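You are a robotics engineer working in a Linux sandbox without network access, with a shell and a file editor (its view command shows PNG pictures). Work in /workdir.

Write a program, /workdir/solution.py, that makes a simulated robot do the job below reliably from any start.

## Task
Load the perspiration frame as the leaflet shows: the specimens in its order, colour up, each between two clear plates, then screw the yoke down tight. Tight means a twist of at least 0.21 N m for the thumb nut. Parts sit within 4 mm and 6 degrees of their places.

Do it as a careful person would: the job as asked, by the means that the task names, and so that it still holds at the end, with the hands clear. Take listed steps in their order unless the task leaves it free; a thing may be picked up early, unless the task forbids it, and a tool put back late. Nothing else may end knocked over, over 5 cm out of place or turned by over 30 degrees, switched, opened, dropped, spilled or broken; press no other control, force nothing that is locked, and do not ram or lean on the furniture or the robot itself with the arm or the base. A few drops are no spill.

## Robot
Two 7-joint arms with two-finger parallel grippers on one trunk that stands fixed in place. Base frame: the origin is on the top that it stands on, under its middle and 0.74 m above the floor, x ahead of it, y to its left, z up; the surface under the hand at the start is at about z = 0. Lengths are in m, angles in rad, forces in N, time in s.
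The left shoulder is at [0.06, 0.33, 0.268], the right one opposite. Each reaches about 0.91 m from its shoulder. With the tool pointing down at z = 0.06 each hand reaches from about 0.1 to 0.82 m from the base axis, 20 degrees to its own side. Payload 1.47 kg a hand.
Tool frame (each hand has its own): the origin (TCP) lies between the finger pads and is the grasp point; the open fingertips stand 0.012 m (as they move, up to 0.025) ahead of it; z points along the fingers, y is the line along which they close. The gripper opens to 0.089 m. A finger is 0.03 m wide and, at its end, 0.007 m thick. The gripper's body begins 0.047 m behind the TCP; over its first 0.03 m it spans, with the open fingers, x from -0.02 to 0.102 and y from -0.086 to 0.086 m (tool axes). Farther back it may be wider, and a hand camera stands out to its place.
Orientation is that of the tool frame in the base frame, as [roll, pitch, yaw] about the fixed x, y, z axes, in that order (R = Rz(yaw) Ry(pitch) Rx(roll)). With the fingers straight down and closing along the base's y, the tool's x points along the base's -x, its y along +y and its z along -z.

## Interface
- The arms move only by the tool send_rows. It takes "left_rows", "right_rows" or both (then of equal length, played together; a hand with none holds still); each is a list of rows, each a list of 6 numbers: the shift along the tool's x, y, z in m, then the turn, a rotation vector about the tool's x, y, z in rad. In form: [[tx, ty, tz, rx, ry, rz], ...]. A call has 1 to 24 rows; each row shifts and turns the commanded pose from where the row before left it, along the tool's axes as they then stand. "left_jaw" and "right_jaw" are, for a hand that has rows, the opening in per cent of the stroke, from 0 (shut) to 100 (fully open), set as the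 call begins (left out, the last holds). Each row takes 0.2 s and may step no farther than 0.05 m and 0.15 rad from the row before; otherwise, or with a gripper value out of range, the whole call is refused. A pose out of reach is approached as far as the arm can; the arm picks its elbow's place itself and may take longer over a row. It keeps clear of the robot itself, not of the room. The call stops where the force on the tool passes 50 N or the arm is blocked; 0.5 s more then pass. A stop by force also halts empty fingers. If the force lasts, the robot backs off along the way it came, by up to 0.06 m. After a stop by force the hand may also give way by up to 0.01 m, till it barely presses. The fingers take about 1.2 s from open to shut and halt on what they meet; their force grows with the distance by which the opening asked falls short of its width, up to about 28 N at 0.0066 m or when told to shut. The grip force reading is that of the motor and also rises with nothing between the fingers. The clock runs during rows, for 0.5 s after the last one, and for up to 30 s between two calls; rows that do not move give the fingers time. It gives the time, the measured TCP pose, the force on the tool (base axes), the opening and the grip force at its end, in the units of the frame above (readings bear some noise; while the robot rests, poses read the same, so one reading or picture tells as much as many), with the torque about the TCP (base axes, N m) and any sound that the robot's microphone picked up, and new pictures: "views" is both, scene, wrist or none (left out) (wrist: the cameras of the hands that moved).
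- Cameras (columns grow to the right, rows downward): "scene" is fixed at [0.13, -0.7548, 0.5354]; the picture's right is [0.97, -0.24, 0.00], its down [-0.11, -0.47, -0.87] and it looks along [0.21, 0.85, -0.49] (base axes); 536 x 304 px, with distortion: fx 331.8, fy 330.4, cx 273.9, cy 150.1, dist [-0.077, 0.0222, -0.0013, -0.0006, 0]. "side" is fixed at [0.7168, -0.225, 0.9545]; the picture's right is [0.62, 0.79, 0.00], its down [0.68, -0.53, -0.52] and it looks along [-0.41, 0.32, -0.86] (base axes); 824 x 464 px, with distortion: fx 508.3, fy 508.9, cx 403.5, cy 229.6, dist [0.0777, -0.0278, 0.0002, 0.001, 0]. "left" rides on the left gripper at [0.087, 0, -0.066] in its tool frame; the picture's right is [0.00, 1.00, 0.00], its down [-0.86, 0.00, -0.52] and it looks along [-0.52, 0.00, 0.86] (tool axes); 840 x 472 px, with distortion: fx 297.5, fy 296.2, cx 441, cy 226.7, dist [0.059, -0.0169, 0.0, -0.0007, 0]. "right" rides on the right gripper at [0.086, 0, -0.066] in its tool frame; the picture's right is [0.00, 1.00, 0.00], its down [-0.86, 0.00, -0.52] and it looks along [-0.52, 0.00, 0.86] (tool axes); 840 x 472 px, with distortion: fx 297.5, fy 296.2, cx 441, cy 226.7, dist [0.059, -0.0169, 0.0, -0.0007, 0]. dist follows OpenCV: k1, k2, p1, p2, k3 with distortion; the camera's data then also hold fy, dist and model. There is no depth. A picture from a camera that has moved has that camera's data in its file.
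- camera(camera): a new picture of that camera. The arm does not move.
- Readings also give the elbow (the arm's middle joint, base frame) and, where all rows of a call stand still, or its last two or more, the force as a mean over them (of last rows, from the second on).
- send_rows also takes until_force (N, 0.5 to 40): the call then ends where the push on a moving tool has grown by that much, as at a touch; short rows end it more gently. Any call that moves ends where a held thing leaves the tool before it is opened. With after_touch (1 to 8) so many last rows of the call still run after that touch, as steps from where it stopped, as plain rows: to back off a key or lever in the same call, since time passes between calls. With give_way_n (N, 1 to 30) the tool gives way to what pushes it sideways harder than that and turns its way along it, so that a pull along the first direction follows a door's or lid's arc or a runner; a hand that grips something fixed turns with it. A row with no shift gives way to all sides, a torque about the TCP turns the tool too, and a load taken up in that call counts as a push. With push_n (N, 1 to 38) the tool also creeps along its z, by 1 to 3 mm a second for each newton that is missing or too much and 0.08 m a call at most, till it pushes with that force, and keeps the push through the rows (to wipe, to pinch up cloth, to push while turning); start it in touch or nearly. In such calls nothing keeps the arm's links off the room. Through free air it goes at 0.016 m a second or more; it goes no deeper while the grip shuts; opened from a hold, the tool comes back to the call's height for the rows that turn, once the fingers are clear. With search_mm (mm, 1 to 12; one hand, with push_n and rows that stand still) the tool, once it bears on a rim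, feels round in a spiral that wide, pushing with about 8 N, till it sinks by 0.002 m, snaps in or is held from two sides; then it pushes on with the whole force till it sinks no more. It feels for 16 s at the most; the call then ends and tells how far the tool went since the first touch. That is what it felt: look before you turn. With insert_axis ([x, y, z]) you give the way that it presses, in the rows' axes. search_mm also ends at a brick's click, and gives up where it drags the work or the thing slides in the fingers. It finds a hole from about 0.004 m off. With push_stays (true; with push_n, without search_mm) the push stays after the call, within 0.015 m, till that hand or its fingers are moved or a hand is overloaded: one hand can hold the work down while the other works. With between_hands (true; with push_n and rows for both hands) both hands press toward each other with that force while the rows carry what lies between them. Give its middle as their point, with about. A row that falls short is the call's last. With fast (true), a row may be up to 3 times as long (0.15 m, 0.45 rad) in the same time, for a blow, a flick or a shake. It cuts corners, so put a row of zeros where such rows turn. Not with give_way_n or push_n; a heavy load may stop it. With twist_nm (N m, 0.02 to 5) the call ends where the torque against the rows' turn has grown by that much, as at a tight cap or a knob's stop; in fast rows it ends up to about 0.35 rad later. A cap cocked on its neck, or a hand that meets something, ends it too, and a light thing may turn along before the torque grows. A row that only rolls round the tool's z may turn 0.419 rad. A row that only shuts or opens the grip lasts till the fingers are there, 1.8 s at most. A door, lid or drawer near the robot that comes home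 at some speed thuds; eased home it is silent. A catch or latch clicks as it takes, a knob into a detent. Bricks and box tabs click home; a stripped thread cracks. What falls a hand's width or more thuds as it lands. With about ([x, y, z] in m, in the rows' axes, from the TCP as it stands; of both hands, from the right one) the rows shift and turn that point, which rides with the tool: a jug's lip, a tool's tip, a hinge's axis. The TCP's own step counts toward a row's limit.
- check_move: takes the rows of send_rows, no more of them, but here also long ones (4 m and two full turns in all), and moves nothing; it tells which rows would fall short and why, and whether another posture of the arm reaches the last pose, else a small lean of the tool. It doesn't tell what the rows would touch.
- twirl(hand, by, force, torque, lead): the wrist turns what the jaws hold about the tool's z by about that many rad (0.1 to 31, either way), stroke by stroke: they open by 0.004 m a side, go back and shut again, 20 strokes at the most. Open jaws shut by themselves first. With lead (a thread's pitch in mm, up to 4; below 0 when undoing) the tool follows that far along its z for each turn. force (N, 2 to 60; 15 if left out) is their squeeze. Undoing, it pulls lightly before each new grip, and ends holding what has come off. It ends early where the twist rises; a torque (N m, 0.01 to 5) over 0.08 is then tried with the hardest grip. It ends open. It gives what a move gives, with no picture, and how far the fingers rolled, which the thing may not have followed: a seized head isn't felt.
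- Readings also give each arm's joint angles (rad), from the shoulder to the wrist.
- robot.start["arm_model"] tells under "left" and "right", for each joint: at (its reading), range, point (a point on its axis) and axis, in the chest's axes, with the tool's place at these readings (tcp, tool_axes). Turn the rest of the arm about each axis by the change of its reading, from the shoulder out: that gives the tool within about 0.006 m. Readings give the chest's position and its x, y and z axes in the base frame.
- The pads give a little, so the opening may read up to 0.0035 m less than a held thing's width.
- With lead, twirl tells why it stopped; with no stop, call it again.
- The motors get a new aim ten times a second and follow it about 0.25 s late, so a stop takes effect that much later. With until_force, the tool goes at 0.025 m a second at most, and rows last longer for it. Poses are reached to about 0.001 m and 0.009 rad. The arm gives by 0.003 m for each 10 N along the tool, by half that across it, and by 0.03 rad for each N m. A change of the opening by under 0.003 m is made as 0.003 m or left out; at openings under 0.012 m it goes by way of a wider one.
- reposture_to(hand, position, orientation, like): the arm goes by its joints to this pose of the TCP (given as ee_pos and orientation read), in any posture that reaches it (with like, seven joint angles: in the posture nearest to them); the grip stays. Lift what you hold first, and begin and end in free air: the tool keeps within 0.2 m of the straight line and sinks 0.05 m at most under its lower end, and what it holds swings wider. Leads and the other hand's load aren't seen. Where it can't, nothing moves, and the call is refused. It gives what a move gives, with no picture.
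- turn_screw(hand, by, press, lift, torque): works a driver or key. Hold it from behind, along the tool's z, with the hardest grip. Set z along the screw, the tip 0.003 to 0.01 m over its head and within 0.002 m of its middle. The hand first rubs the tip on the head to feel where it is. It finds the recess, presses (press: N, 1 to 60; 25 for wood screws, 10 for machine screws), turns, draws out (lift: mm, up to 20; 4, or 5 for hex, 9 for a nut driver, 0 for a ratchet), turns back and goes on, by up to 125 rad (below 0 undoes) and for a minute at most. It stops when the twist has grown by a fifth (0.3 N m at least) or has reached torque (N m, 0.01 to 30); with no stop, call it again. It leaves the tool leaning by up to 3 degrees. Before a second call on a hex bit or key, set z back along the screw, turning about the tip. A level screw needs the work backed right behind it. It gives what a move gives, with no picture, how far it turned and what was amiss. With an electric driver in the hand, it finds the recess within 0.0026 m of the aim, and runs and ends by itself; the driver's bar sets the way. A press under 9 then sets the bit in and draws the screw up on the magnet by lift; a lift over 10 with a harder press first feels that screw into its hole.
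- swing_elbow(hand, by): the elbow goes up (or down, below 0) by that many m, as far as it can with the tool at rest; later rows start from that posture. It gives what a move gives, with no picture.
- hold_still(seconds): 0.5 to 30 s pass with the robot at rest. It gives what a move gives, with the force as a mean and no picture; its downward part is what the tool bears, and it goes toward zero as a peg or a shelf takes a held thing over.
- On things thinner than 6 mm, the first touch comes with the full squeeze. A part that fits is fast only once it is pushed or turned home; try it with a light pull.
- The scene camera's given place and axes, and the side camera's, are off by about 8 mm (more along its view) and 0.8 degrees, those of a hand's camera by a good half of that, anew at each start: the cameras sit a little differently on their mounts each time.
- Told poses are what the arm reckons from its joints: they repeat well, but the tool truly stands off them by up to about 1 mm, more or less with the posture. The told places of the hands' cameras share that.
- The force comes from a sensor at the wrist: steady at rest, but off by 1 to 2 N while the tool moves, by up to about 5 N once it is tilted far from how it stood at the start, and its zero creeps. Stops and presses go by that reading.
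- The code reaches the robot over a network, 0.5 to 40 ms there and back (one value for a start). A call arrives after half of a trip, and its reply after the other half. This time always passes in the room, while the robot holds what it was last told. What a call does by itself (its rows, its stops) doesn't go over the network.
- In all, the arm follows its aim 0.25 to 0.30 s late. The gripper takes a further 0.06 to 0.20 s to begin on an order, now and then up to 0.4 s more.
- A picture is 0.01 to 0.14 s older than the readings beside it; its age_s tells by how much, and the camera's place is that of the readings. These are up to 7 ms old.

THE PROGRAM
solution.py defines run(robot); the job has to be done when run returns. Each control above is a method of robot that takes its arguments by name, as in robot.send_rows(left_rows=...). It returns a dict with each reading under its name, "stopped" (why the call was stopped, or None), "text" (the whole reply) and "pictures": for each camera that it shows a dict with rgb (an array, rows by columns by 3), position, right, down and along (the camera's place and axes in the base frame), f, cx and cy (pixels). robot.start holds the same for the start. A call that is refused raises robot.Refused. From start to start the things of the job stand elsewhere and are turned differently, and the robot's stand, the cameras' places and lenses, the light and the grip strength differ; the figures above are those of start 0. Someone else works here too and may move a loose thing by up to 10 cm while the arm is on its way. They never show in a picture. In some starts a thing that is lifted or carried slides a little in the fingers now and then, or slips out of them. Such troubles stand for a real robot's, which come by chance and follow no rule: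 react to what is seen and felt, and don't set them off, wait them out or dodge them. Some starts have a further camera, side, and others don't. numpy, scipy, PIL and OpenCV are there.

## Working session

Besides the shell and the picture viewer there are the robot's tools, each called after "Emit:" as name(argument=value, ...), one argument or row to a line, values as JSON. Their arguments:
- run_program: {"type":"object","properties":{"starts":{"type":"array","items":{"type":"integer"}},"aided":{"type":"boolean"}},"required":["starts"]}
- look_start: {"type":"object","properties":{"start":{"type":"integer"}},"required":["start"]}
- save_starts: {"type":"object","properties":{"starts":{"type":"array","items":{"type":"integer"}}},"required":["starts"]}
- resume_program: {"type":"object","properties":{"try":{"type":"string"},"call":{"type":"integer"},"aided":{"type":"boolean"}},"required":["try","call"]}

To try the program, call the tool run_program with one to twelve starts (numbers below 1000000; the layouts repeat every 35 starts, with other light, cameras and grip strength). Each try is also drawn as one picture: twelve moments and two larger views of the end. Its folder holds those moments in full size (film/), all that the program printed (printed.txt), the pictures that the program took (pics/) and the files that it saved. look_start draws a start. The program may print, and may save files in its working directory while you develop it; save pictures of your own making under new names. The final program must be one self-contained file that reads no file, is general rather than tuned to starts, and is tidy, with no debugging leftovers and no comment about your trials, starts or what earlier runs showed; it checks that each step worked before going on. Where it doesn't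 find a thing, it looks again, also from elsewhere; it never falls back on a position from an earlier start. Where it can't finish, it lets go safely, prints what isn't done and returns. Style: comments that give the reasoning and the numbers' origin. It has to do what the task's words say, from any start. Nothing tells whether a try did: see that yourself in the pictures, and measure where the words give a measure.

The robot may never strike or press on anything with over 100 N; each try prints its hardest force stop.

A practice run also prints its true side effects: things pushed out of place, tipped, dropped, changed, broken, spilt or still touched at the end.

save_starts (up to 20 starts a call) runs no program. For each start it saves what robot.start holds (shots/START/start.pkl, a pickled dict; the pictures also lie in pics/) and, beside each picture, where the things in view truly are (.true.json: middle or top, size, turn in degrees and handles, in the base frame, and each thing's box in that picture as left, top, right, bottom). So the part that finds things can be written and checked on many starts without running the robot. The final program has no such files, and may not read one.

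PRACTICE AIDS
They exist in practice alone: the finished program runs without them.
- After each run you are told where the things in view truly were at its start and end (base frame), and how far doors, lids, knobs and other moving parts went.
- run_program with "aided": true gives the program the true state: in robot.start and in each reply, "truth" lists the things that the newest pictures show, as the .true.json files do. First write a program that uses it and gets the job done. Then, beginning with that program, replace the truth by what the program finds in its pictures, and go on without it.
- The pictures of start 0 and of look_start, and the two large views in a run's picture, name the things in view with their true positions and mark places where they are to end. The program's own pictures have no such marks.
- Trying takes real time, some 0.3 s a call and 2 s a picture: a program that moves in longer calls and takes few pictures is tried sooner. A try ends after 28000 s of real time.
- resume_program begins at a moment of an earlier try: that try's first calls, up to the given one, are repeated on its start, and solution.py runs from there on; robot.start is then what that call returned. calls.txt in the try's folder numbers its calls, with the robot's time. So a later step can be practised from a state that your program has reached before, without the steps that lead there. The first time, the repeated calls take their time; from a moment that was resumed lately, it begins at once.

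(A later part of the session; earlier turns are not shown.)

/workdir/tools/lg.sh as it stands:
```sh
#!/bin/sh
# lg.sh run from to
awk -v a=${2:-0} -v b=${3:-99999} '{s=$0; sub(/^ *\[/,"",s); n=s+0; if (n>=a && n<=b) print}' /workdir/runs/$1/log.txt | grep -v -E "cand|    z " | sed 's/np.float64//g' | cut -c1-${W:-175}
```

View /workdir/runs/045_start40/film.png

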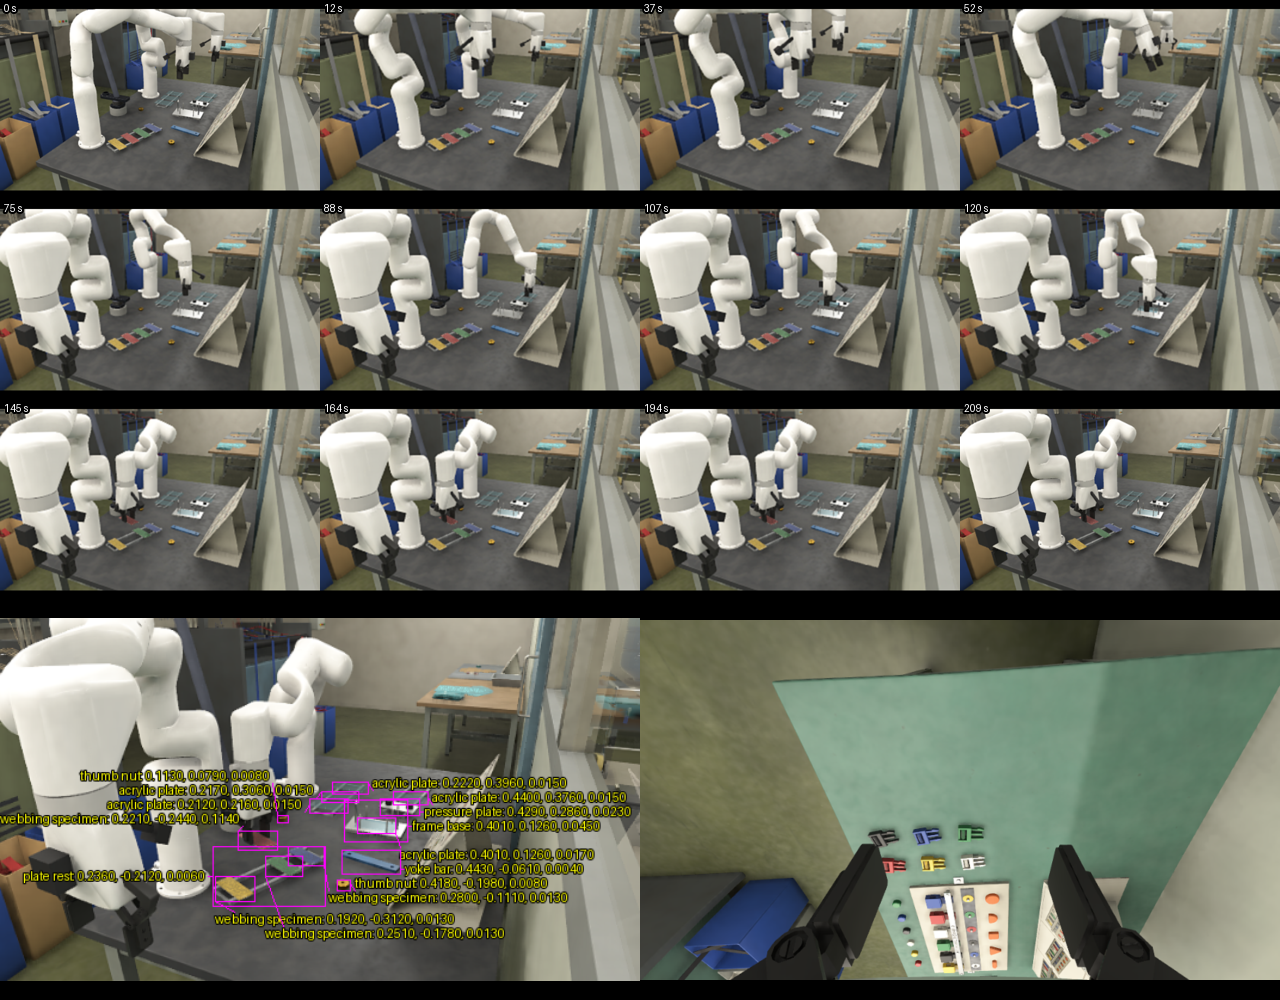

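```bash
cd /workdir; for n in $(seq 236 248); do grep "^$n " runs/045_start41/trace.txt | cut -c1-200; done; grep -n "falls short" -B6 -A3 runs/045_start44/log.txt | cut -c1-200; grep -n "falls short" -B6 -A3 runs/045_start46/log.txt | cut -c1-200
```

```text
238 send l 16 {'left_jaw': 60.742407199100114} t319.9 [ 194.8 -211.6  141.8] [ 0.1  0.5 -0.2] gap 54.0 [ 0.53  0.59  0.96  1.78 -0.55  1.07  1.56] 
240 send l 5 {} t321.5 [ 191.5 -219.    65.3] [ 0.   0.7 -0.2] gap 54.0 [ 0.6   0.73  0.87  1.8  -0.68  0.94  1.62] 
242 send l 3 {} t322.7 [ 190.9 -222.1   58.3] [ 0.2  0.7 -0.2] gap 54.0 [ 0.62  0.75  0.85  1.78 -0.68  0.94  1.61] 
243 send l 9 {'until_force': 3.5} t325.0 [ 190.4 -222.1   34.9] [ 0.   0.4 -0.1] gap 54.0 [ 0.64  0.79  0.82  1.78 -0.71  0.9   1.63] 
244 send l 1 {'left_jaw': 35.99544349872873} t326.9 [ 190.4 -222.1   35.1] [0.2 0.4 0. ] gap 40.0 [ 0.64  0.79  0.82  1.78 -0.72  0.9   1.62] 
245 send l 5 {} t327.8 [ 189.8 -221.8   83. ] [ 0.   0.4 -0.2] gap 40.0 [ 0.61  0.7   0.88  1.77 -0.64  0.98  1.58] 
246 send l 4 {} t328.6 [ 189.8 -221.8   83. ] [ 0.   0.6 -0.3] gap 40.0 [ 0.61  0.7   0.88  1.77 -0.64  0.98  1.57] 
247 send l 4 {} t329.3 [ 189.8 -221.8   82.9] [ 0.1  0.7 -0.3] gap 40.0 [ 0.61  0.7   0.88  1.77 -0.64  0.98  1.57] 
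248 send l 4 {} t330.0 [ 189.8 -221.8   82.9] [ 0.   0.6 -0.3] gap 40.0 [ 0.61  0.7   0.88  1.77 -0.64  0.98  1.57] 
60-[230]   laid | true [0.6 0.1] foot 0.5 yaw 0.1 tilt 0
61-[231]   frame 0.95 [ 0.1 -0.   0.1  0. ] | true [0.3 1. ] foot 0.2 yaw 0.1 tilt 0
62-[231]   inspect 0.83 [ 0.4 -0.1 -0.5  0.   0.  -0.3] | true [0.2 0.2] foot 0.3 yaw 0.4 tilt 0
63-[231] LAY yellow specimen
64-[234]   size yellow specimen [1.] [ 3.6 12.   0.2 -0.1 -0.  -0.9] | true [-0.5  0.3] foot -0.2 yaw 0.4 tilt 0
65-[235]   IK left 3 [ 0.65  0.46  0.78  1.85 -0.38  1.   -1.67] [ 0.73  0.61  0.7   1.86 -0.51  0.86 -1.6 ] [ 0.65  0.46  0.79  1.84 -0.39  0.99 -1.68]
66:[235]   NOTE the left hand falls short
67-[238]   frame 0.95 [-0.8 -0.7  0.4  0. ] | true [1.1 1.7] foot -0.2 yaw 0.1 tilt 0
68-[238] LAY yellow specimen
69-[238]   NOTE hunt yellow specimen [0.3 0.  0. ]
38-  [119] check:  7: the arm would meet the other arm; short by 0.028 m and 0.0 rad; no clea
39-[119]   reposture left [ 1.83 -0.8  -0.42  2.63 -0.31  1.27  1.29] inf 3.0
40-  [122] reposture left [ 1.83 -0.8  -0.42  2.63 -0.31  1.27  1.29] [1.745, -0.773, -0.358, 2.637, -0.262, 1.257, 1.239]
41-[122]   reposture left [ 1.53 -0.74 -0.19  2.64 -0.14  1.23 -2.04] inf 2.8
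42-[124]   IK left 24 [ 1.75 -0.77 -0.36  2.64 -0.26  1.26  1.24] [ 2.49 -1.2  -0.82  2.58 -0.75  1.61 -1.39] [-0.24 -1.57  0.84  2.52  0.94  1.97  3.06]
43-[129]   size red specimen [1.] [-1.6  9.2  0.4 -0.2 -0.1 -1.2] | true [ 1.  -0.1] foot -0.4 yaw -0.0 tilt 0
44:[130]   NOTE the left hand falls short
45-[133]   frame 0.98 [ 0.4  0.   0.3 -0. ] | true [ 0.4 -0.4] foot -0.3 yaw -0.2 tilt 0
46-[133] LAY red specimen
47-[133]   NOTE hunt red specimen [0.3 0.  0. ]
```

```bash
cd /workdir; W=170 tools/lg.sh 045_start42 25 330 | grep -v "check:" | head -70
```

```text
[32]   calib 0.9545454545454546 [267.1  90.2   6.9  -0.2  -0.1  80.6]
[35]   calib 0.9318181818181818 [269.6  92.9   6.7  -0.2   0.   80.6]
[38]   calib 0.8295454545454546 [264.5 105.3   6.3  -0.8  -1.1  80.6]
[41]   calib 0.9659090909090909 [256.  101.5   7.    0.4   0.1  80.6]
[41] calibrated left 0.4360713141620205 [ 7.2 -3.4  6.1 -0.2  0.2  0.1] [262.7  97.3   0.    0.    0.   80.6]
[44]   size clear plate [0.88] [-4.9  5.7  0.3 -0.1  0.2 -2.5] | true [-2.1 -0. ] foot -0.3 yaw -0.3 tilt 0
[46]   size clear plate [0.88] [-0.1  0.1 -0.  -0.1  0.   0. ] | true [-2.  -0.1] foot 0.0 yaw -0.3 tilt 0
[48]   low False [ 0.1 -0.3 -0.1  0.   0.1 -0.1]
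  [52] send_rows stopped: stopped in row 20 (left hand): the held thing left the tool
[52]   NOTE the clear plate has slipped out of the fingers
[52]   DROPPED clear plate [ 262.2   97.4  129.3  115.9 -137.1    0.2]
[64]   frame 0.98 [-0.2 -0.1 -0.   0.1] | true [0.8 0.9] foot 0.0 yaw 0.3 tilt 0
[64]   RECOVER clear plate 1.22 [19.8 21.5 41.5] [ 0. 67.] | true [-0.3 -1.1] foot -27.4 yaw -0.8 tilt 109
[64] LAY clear plate
[64]   holds [((0.17), [0.0, -0.03, -0.412, 0.0]), ((0.17), [3.142, -0.03, -0.412, 0.0]), ((-0.51), [0.0, -0.03, -0.0, 0.0])]
[71]   calib 0.9318181818181818 [265.3  97.1 -13.4   0.1  -0.   81.1]
[74]   calib 0.9318181818181818 [264.5  97.1 -13.7  -0.    0.1  81.1]
[77]   calib 0.9659090909090909 [259.6  93.3 -12.6   0.2   0.   81.2]
[80]   calib 0.9090909090909091 [258.9  98.8 -12.9  -0.1   0.2  81.2]
[80] calibrated right 0.20803535526196734 [ -1.1   0.3 -13.7  -0.1   0.2   0.2] [262.8  97.6   0.    0.    0.   81. ]
[87]   low True [  0.7  -0.5 -13.4   0.    0.2  -0.2]
[87]   pick failed 0.072
[98]   frame 0.98 [-0.3 -0.1 -0.1  0.1] | true [0.6 0.9] foot 0.1 yaw -0.1 tilt 0
[98]   RECOVER clear plate 1.32 [20.2 20.9 44.9] [ 1. 69.] | true [-0.8 -3.9] foot -30.8 yaw -2.4 tilt 109
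[98]   NOTE pull clear [0. 0. 0.] 1519 1519
[98]   holds [((1.11), [0.0, -0.03, -0.419, 0.0]), ((1.03), [3.142, -0.03, -0.419, 0.0]), ((0.48), [0.0, -0.03, -0.0, 0.0])]
[105]   low True [ 0.1  1.4 -9.7 -0.5  0.4 -0.1]
[106]   pick failed 0.046
[118]   frame 0.97 [-0.2  0.2 -0.8 -0.1] | true [0.8 0.8] foot 0.9 yaw 0.0 tilt 0
[118]   RECOVER clear plate 1.41 [20.2 20.  40.6] [ 1. 63.] | true [1.5 0.2] foot -25.7 yaw -1.4 tilt 113
[118]   NOTE pull clear [-70.   0.   0.] 1549 1516
[118]   holds [((-0.1), [0.0, -0.03, -0.384, 0.0]), ((-0.21), [3.142, -0.03, -0.384, 0.0]), ((-0.66), [0.0, -0.03, -0.0, 0.0])]
[126]   low True [  0.7   0.2 -12.9  -0.3  -0.   -0.1]
[126]   pick failed 0.072
[137]   frame 0.98 [ 0.5 -0.4  0.9  0.1] | true [0.3 1.1] foot 0.1 yaw -0.1 tilt 0
[137]   RECOVER clear plate 1.5 [21.2 20.1 42. ] [ 0. 64.] | true [ 0.1 -1.4] foot -27.9 yaw -0.6 tilt 113
[137]   NOTE pull clear [-24.75  24.75   0.  ] 1505 1473
[137]   holds [((1.78), [0.0, -0.03, -0.391, 0.0]), ((0.72), [3.142, -0.03, -0.391, 0.0]), ((0.29), [3.142, -0.03, -0.0, 0.0])]
[145]   low True [ 0.1 -1.5 -9.8  0.4 -0.2 -0. ]
[146]   pick failed 0.0471
[157]   frame 0.98 [-0.4  0.2  0.1 -0. ] | true [0.6 0.9] foot 0.0 yaw -0.1 tilt 0
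[157]   RECOVER clear plate 1.48 [22.9 17.7 42.1] [ 0. 61.] | true [ 0.1 -2.4] foot -28.0 yaw -1.7 tilt 117
[157]   NOTE pull clear [-70.   0.   0.] 1509 1444
[157]   holds [((1.18), [0.0, -0.03, -0.374, 0.0]), ((0.84), [3.142, -0.03, -0.374, 0.0]), ((0.16), [3.142, -0.03, -0.0, 0.0])]
[164]   low True [-0.2  1.9 -8.9  0.1  0.1  0. ]
[165]   pick failed 0.0439
[177]   frame 0.97 [-0.4  0.2 -0.7 -0.1] | true [1.  0.7] foot 0.7 yaw 0.0 tilt 0
[177]   RECOVER clear plate 1.78 [24.4 15.5 38.9] [ 0. 55.] | true [ 1.2 -0.8] foot -24.1 yaw -1.2 tilt 121
[177]   NOTE pull clear [-70.   0.   0.] 1526 1199
[177]   holds [((1.13), [0.0, -0.03, -0.338, 0.0]), ((0.5), [3.142, -0.03, -0.338, 0.0]), ((-0.1), [0.0, -0.03, -0.0, 0.0])]
[184]   low True [ 0.  -1.8 -9.1  0.5 -0.2  0.1]
[185]   pick failed 0.0497
[196]   frame 0.98 [ 0.5 -0.4  0.6  0.1] | true [0.5 1.1] foot 0.1 yaw -0.1 tilt 0
[196]   RECOVER clear plate 1.65 [26.  14.4 39.7] [ 0. 57.] | true [ 0.3 -1.5] foot -25.6 yaw -0.6 tilt 121
[196]   NOTE pull clear [-70.   0.   0.] 1493 1280
[196]   holds [((1.39), [3.142, -0.03, -0.347, 0.0]), ((1.14), [0.0, -0.03, -0.347, 0.0]), ((0.12), [0.0, -0.03, -0.0, 0.0])]
[203]   low True [-0.3  0.7 -9.1 -0.6  0.3  0.2]
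  [204] send_rows stopped: stopped in row 1 (right hand): the held thing left the tool
[204]   pick failed 0.0467
[216]   frame 0.97 [-0.1  0.7 -1.1 -0.1] | true [0.6 0.4] foot 1.2 yaw 0.0 tilt 0
[216]   RECOVER clear plate 1.73 [26.4 13.3 38.8] [ 0. 54.] | true [ 0.7 -0.3] foot -23.6 yaw -0.6 tilt 122
[216]   NOTE pull clear [-70.   0.   0.] 1512 1212
[216]   holds [((0.34), [0.0, -0.03, -0.333, 0.0]), ((0.14), [3.142, -0.03, -0.333, 0.0]), ((-0.58), [0.0, -0.03, -0.0, 0.0])]
[223]   low True [ 0.  -0.6 -9.3  0.4 -0.3 -0.1]
  [225] send_rows stopped: stopped in row 1 (right hand): the held thing left the tool
[225]   NOTE the clear plate has slipped out of the fingers
[225]   DROPPED clear plate [271.1  99.   59.1 116.2 -94.9 -30.8]
[236]   frame 0.98 [-0.2 -0.3  1.1  0.2] | true [0.8 0.8] foot 0.1 yaw -0.1 tilt 0
[236]   RECOVER clear plate 1.63 [28.8 12.8 39.5] [ 0. 56.] | true [-0.1 -1. ] foot -25.4 yaw -0.5 tilt 122
[236] LAY clear plate
```

```bash
cd /workdir; cat dev/p2d_fallen.py; cat dev/t_v.py
```

```text
# ----------------------------------------------------------------------------------------------
# Finding a part that has fallen, and may lie tilted on anything
# ----------------------------------------------------------------------------------------------
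FOUND = 1.2     # of 3: a point each for the fitted outline, the edges and the colour


class Clues:
    """What a view says for and against poses of a part, as maps that are quick to read."""

    def __init__(self, view, kind, others):
        self.view, self.kind = view, kind
        colours = view.log - view.arm.cast
        strength = np.abs(hue(colours))
        if kind is PLATE:           # against it speaks only the bare top; the rest may shine through
            bare = (strength < 0.08) & (colours.mean(-1) < view.arm.shade + 0.35)
            face = np.where(has_hue(colours, kind.hue, 0.08, 20) & (strength < 0.5), 1, -0.1 - bare)
        elif kind is PRESSURE_PLATE:
            face = np.where(strength < 0.1, (colours.mean(-1) - view.arm.shade) / 0.5 - 0.4, -1)
        elif kind is BACK:
            face = np.where(is_cream(view, colours), 1, -1)
        else:
            face = np.where(has_hue(colours, kind.hue, 0.25), 1, -1)
        ceiling = np.ones(face.shape, np.float32)
        for box in others:          # their colours are accounted for
            cv2.fillConvexPoly(ceiling, view.hull(box), 0.1)
        self.face = face.clip(-1, ceiling).astype(np.float32) * view.free
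        self.dark = np.clip((view.arm.shade - colours.mean(-1)) / 0.2, -1, 1) * (strength < 0.1)
        slopes = np.stack([cv2.Sobel(view.log, -1, 1 - axis, axis, scale=0.25) for axis in (0, 1)])
        turned = [np.linalg.norm(np.tensordot((-np.sin(a), np.cos(a)), slopes, 1), axis=-1) / 3 ** 0.5
                  for a in np.arange(8) * np.pi / 8]
        free = cv2.erode(view.free, np.ones((3, 3)))
        self.sharp = [np.clip((turned[k] - 0.7 * turned[k - 4] - 0.03) / 0.08, 0, 1) * free
                      for k in range(8)]
        self.edges = None
        along = np.linspace(-0.4, 0.4, 6) * (0.4 if kind is NUT else 1)     # four short tangents
        outline = [(side, k) for side in (-0.5, 0.5) for k in along]
        outline += [(k, side) for side, k in outline]
        inside = list(itertools.product(along, (-0.3, 0.3)))
        self.points = np.c_[np.array(outline + inside) * (kind.length, kind.width),
                            np.full(36, kind.thickness)]
        if kind is PRESSURE_PLATE:
            self.points = np.vstack([self.points, [(x, 0, BOSS_TOP) for x in (BOSS_X, -BOSS_X)]])

    def blur(self, radius):
        wide = np.ones((2 * (radius // 2) + 1,) * 2)
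        self.edges = np.stack([cv2.GaussianBlur(cv2.dilate(edge, wide), (0, 0), radius / 2)
                               for edge in self.sharp])

    def score(self, places, turns):
        """Up to 1 for an outline that lies on edges of its own direction, and as much for a
        face that covers the part's colour and no other."""
        pixels = self.view.project(self.points @ turns.transpose(0, 2, 1) + places[:, None])
        column, row = np.rint(pixels).astype(int).clip(0, np.subtract(self.face.shape, 1)[::-1]).T
        runs = pixels[:, 5:24:6] - pixels[:, 0:24:6]
        direction = np.rint(np.arctan2(runs[..., 1], runs[..., 0]) * 8 / np.pi).astype(int) % 8
        sides = self.edges[direction.T.repeat(6, 0), row[:24], column[:24]].reshape(4, 6, -1).mean(1)
        sight = self.view.camera[:3, 3] - places
        facing = (turns[:, :, 2] * sight).sum(1) / np.linalg.norm(sight, axis=1)
        face = self.face[row[24:36], column[24:36]].mean(0)
        if self.kind is PRESSURE_PLATE:
            face = (face + self.dark[row[36:], column[36:]].mean(0)) / 2
        return (0.75 * sides.mean(0) + 0.25 * sides.min(0) + face) * facing.clip(0.01) ** 0.5


def locate(views, kind, place, others, ground, hints):
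    """The part within 0.15 m of a place that the views agree on best. Random poses that keep
    above the ground are scored on blurred edges, and the best of them climb on ever sharper
    ones. The hints are likely poses, which are weighed in any case."""
    if not views:
        return Part(kind, make_pose(place))
    clues = [Clues(view, kind, others) for view in views]
    dice = np.random.default_rng(0)
    underside = np.array(list(itertools.product(*np.outer((kind.length, kind.width),
                                                          (-0.5, 0, 0.5)), [0])))

    def height(places, turns):
        points = underside @ turns.transpose(0, 2, 1) + places[:, None]
        return (points[..., 2] - ground(points)).min(1)

    def score(places, turns):
        return sum(clue.score(places, turns) for clue in clues) / len(clues)

    count = 50000
    tilts = dice.normal(size=(count, 3)) * dice.choice((0.03, 0.2, 0.5), (count, 1)) * (1, 1, 0)
    yaws = dice.uniform(0, np.pi, (count, 1)) * (0, 0, 1)
    turns = (Rotation.from_rotvec(tilts) * Rotation.from_rotvec(yaws)).as_matrix()
    places = np.c_[place[:2] + dice.uniform(-0.15, 0.15, (count, 2)), np.zeros(count)]
    places[:, 2] = 0.07 * dice.random(count) ** 3 - height(places, turns)
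    for radius, keep, step in ((9, 240, 0.006), (5, 120, 0.003), (3, 60, 0.002), (1, 40, 0.001)):
        for clue in clues:
            clue.blur(radius)
        best = np.argsort(-score(places, turns))[:keep]
        places, turns = places[best], turns[best]
        for _ in range(10):
            moves = dice.normal(size=(keep, 24, 6)) * step * dice.random((keep, 24, 1))
            moves[:, 0] = 0
            spins = Rotation.from_rotvec(moves[..., 3:].reshape(-1, 3) * (45, 25, 20))
            turns = turns.repeat(24, 0) @ spins.as_matrix()
            places = (places[:, None] + moves[..., :3]).reshape(-1, 3)
            places[:, 2] += np.maximum(0, -0.002 - height(places, turns))
            best = score(places, turns).reshape(keep, 24).argmax(1) + 24 * np.arange(keep)
            places, turns = places[best], turns[best]
    poses = list(hints)
    for k in np.argsort(-score(places, turns)):
        if all(np.linalg.norm(places[k] - p[:3, 3]) + 0.05 * np.linalg.norm(turns[k, :, 2] - p[:3, 2])
               > 0.004 for p in poses):
            poses.append(make_pose(places[k], turns[k]))
    found = []
    for pose in poses[:len(hints) + 8]:
        pose, support = polish(views, kind, pose, (.002, .002, .002, .05, .03, .03 * (kind is not NUT)))
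        single = pose[None, :3, 3], pose[None, :3, :3]
        log('    cand', round(support, 2), round(score(*single)[0], 2), six(pose)[:3], np.degrees(np.arcsin(pose[2, :2])))  #DBG
        if height(*single) > -0.003:
            found.append(Part(kind, pose, support + score(*single)[0], fallen=True))
    return max(found, key=lambda part: part.score, default=Part(kind, make_pose(place)))


def on_its_rim(views, place):
    """A nut that stands on the top within 15 mm of a place, or None. Cut at the height of its
    axis, what is brass in all views is then 30 mm long and under 21 mm wide, and not round."""
    steps = np.arange(-30, 31) * 0.001
    patches = [view.patch(flat_pose(*place[:2], NUT.width / 2, 0), steps, steps) for view in views]
    brass = np.all([has_hue(colours, NUT.hue, 0.2) | ~free for colours, free in patches], axis=0)
    if place[2] > NUT.width or not 250 < brass.sum() < 650:
        return None
    points = place[:2] + steps[np.argwhere(brass)[:, ::-1]]
    spread, axes = np.linalg.eigh(np.cov(points.T))
    log('  RECOVER rim', brass.sum(), 4000 * np.sqrt(spread))  #DBG
    if spread[0] > 0.5 * spread[1] or not 0.026 < 4 * np.sqrt(spread[1]) < 0.037:
        return None
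    middle = flat_pose(*points.mean(0), NUT.width / 2, np.arctan2(axes[1, 0], axes[0, 0]))
    return Part(NUT, middle @ nudge((NUT.thickness / 2, 0, 0, 0, -np.pi / 2, 0)), 2 * FOUND, True)
import sys; sys.path.insert(0,'/workdir/dev')
from t_show import *
# usage: t_v.py out run:call run:call ...
ims=[]; R={}
for a in sys.argv[2:]:
    r,n=a.split(':'); d='/workdir/runs/'+r
    if d not in R: R[d]=load_run(d)
    v=R[d][int(n)]; im=cv2.imread(v.file); cv2.putText(im,a,(5,20),0,.6,(0,255,255),2); ims.append(im)
while len(ims)%2: ims.append(ims[0]*0)
cv2.imwrite('/workdir/view/'+sys.argv[1]+'.png',np.vstack([np.hstack(ims[i:i+2]) for i in range(0,len(ims),2)]))
```

```bash
cd /workdir; grep -n "camera" runs/045_start42/calls.txt | sed -n 12,26p | cut -c1-60 | tr '\n' ';'; echo; python3 dev/t_v.py a 045_start42:58 045_start42:61 045_start42:64 045_start42:236; W=170 tools/lg.sh 045_start42 237 900 | grep -v "check:" | grep -E "RECOVER|NOTE|LAY|pick|stopped" | head -50
```

```text
38:38 78.2 s camera;41:41 82.6 s camera;44:44 87.6 s camera;46:46 89.3 s camera;57:57 107.0 s camera;60:60 112.3 s camera;64:64 121.2 s camera;71:71 139.2 s camera;74:74 142.2 s camera;77:77 147.7 s camera;80:80 152.1 s camera;92:92 169.6 s camera;95:95 174.9 s camera;98:98 180.2 s camera;111:111 203.2 s camera;
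[244]   pick failed 0.0467
[256]   RECOVER clear plate 1.68 [29.  13.1 38.3] [ 0. 54.] | true [0.3 0.3] foot -23.0 yaw -0.6 tilt 123
[256]   NOTE pull clear [-70.   0.   0.] 1522 1210
  [265] send_rows stopped: stopped in row 1 (right hand): the held thing left the tool
[265]   pick failed 0.0465
[276]   RECOVER clear plate 1.8 [31.  12.7 38.3] [-0. 54.] | true [-0.2 -0.5] foot -24.4 yaw 0.5 tilt 123
[276]   NOTE pull clear [-70.   0.   0.] 1506 1206
[285]   pick failed 0.046
[297]   RECOVER clear plate 1.65 [31.9 11.7 39.5] [ 0. 56.] | true [ 0.2 -0.3] foot -24.1 yaw -1.6 tilt 123
[297]   NOTE pull clear [-70.   0.   0.] 1512 1290
[304]   pick failed 0.072
[315]   RECOVER clear plate 1.79 [30.9 12.  38.3] [-0. 54.] | true [ 0.1 -0.9] foot -24.3 yaw 0.4 tilt 123
[315]   NOTE pull clear [-70.   0.   0.] 1539 1263
[321]   pick failed 0.072
[333]   RECOVER clear plate 1.7 [31.9 11.7 39.9] [ 0. 56.] | true [-0.  -0.5] foot -24.7 yaw -1.0 tilt 123
[333]   NOTE pull clear [-70.   0.   0.] 1522 1277
[340]   pick failed 0.0715
[351]   RECOVER clear plate 1.79 [31.8 12.4 38. ] [-1. 54.] | true [-0.  -0.6] foot -24.0 yaw -0.1 tilt 123
[351]   NOTE pull clear [-70.   0.   0.] 1526 1251
  [354] send_rows stopped: stopped in row 4 (right hand): the force on the tool passed its limit at 50 N (the readings are from after the stop)
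[355]   NOTE stopped in row 4 (right hand): the force on the tool passed its limit at 50 N (the readings are from after the stop); the commanded pose is now the measured 
[358] LAY clear plate
[394]   NOTE not seated 0.0504 [-1.6 -3.2  0.   0.   0.   0. ]
[418]   NOTE not seated 0.0504 [-1.6 -3.2  0.   0.   0.   0. ]
[442]   NOTE not seated 0.0504 [-1.6 -3.2  0.   0.   0.   0. ]
[444]   NOTE the clear plate doesn't go into the frame
[451]   NOTE set aside [396.2  68.7   1. ] 0.0219
[456] LAY clear plate
[492]   NOTE not seated 0.0504 [-1.6 -3.2  0.   0.   0.   0. ]
[516]   NOTE not seated 0.0504 [-1.6 -3.2  0.   0.   0.   0. ]
[554]   NOTE not seated 0.0528 [ 0.3 -3.7  0.   0.   0.  -0.2]
[556]   NOTE the clear plate doesn't go into the frame
[563]   NOTE set aside [396.7  69.3   0. ] 0.0221
[568] LAY clear plate
[603]   NOTE not seated 0.0528 [-1.2 -3.4  0.   0.   0.  -0.1]
[627]   NOTE not seated 0.0504 [-1.6 -3.2  0.   0.   0.   0. ]
[651]   NOTE not seated 0.0504 [-1.6 -3.2  0.   0.   0.   0. ]
[653]   NOTE the clear plate doesn't go into the frame
[660]   NOTE set aside [405.6 122.7   0. ] 0.0221
[665] LAY clear plate
[701]   NOTE not seated 0.0504 [-1.6 -3.2  0.   0.   0.   0. ]
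  [705] send_rows stopped: stopped in row 10 (left hand): the held thing left the tool
[705]   NOTE the clear plate has slipped out of the fingers
[716]   RECOVER clear plate 1.92 [-1.8 17.3 62.7] [ 2. -3.] | true [-0.2  0.6] foot -3.4 yaw -0.0 tilt 5
[716] LAY clear plate
[749]   NOTE not seated 0.0504 [-1.6 -3.2  0.   0.   0.   0. ]
[773]   NOTE not seated 0.0504 [-1.6 -3.2  0.   0.   0.   0. ]
[797]   NOTE not seated 0.0504 [-1.6 -3.2  0.   0.   0.   0. ]
[799]   NOTE the clear plate doesn't go into the frame
[806]   NOTE set aside [396.   68.    1.6] 0.0221Traceback (most recent call last):
  File "/workdir/dev/t_v.py", line 8, in <module>
    v=R[d][int(n)]; im=cv2.imread(v.file); cv2.putText(im,a,(5,20),0,.6,(0,255,255),2); ims.append(im)
      ~~~~^^^^^^^^
KeyError: 58
```

View /workdir/view/a.png

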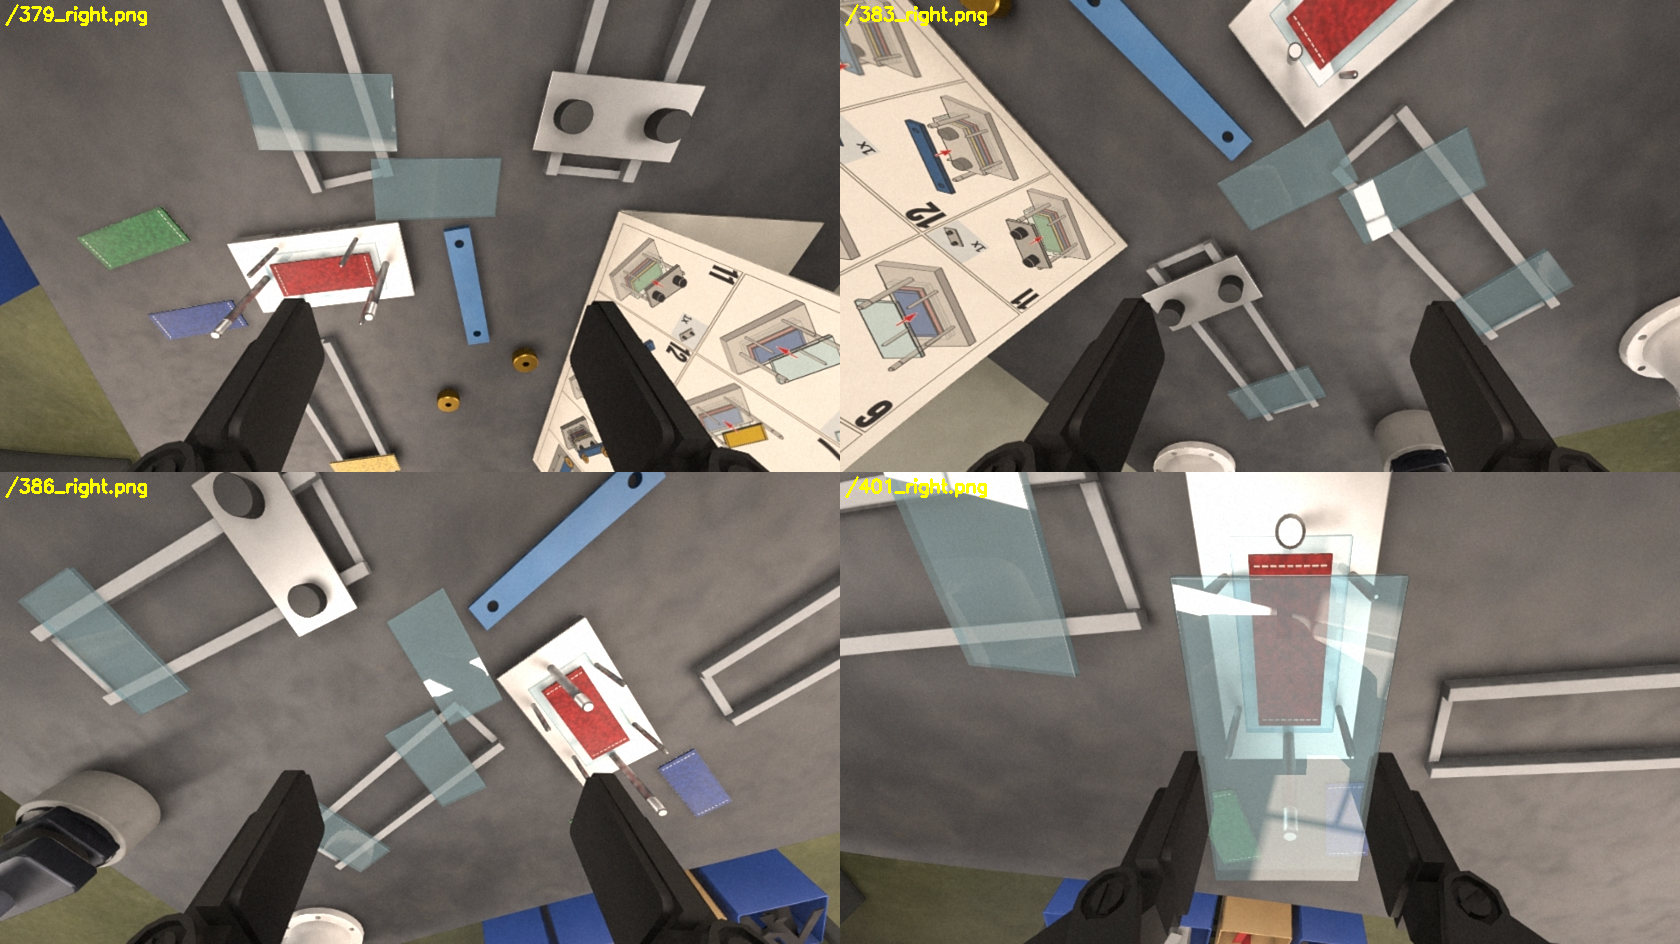

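```bash
cd /workdir; python3 dev/t_v.py a 045_start42:57 045_start42:60 045_start42:64 045_start42:236
```

```text
(no output)
```

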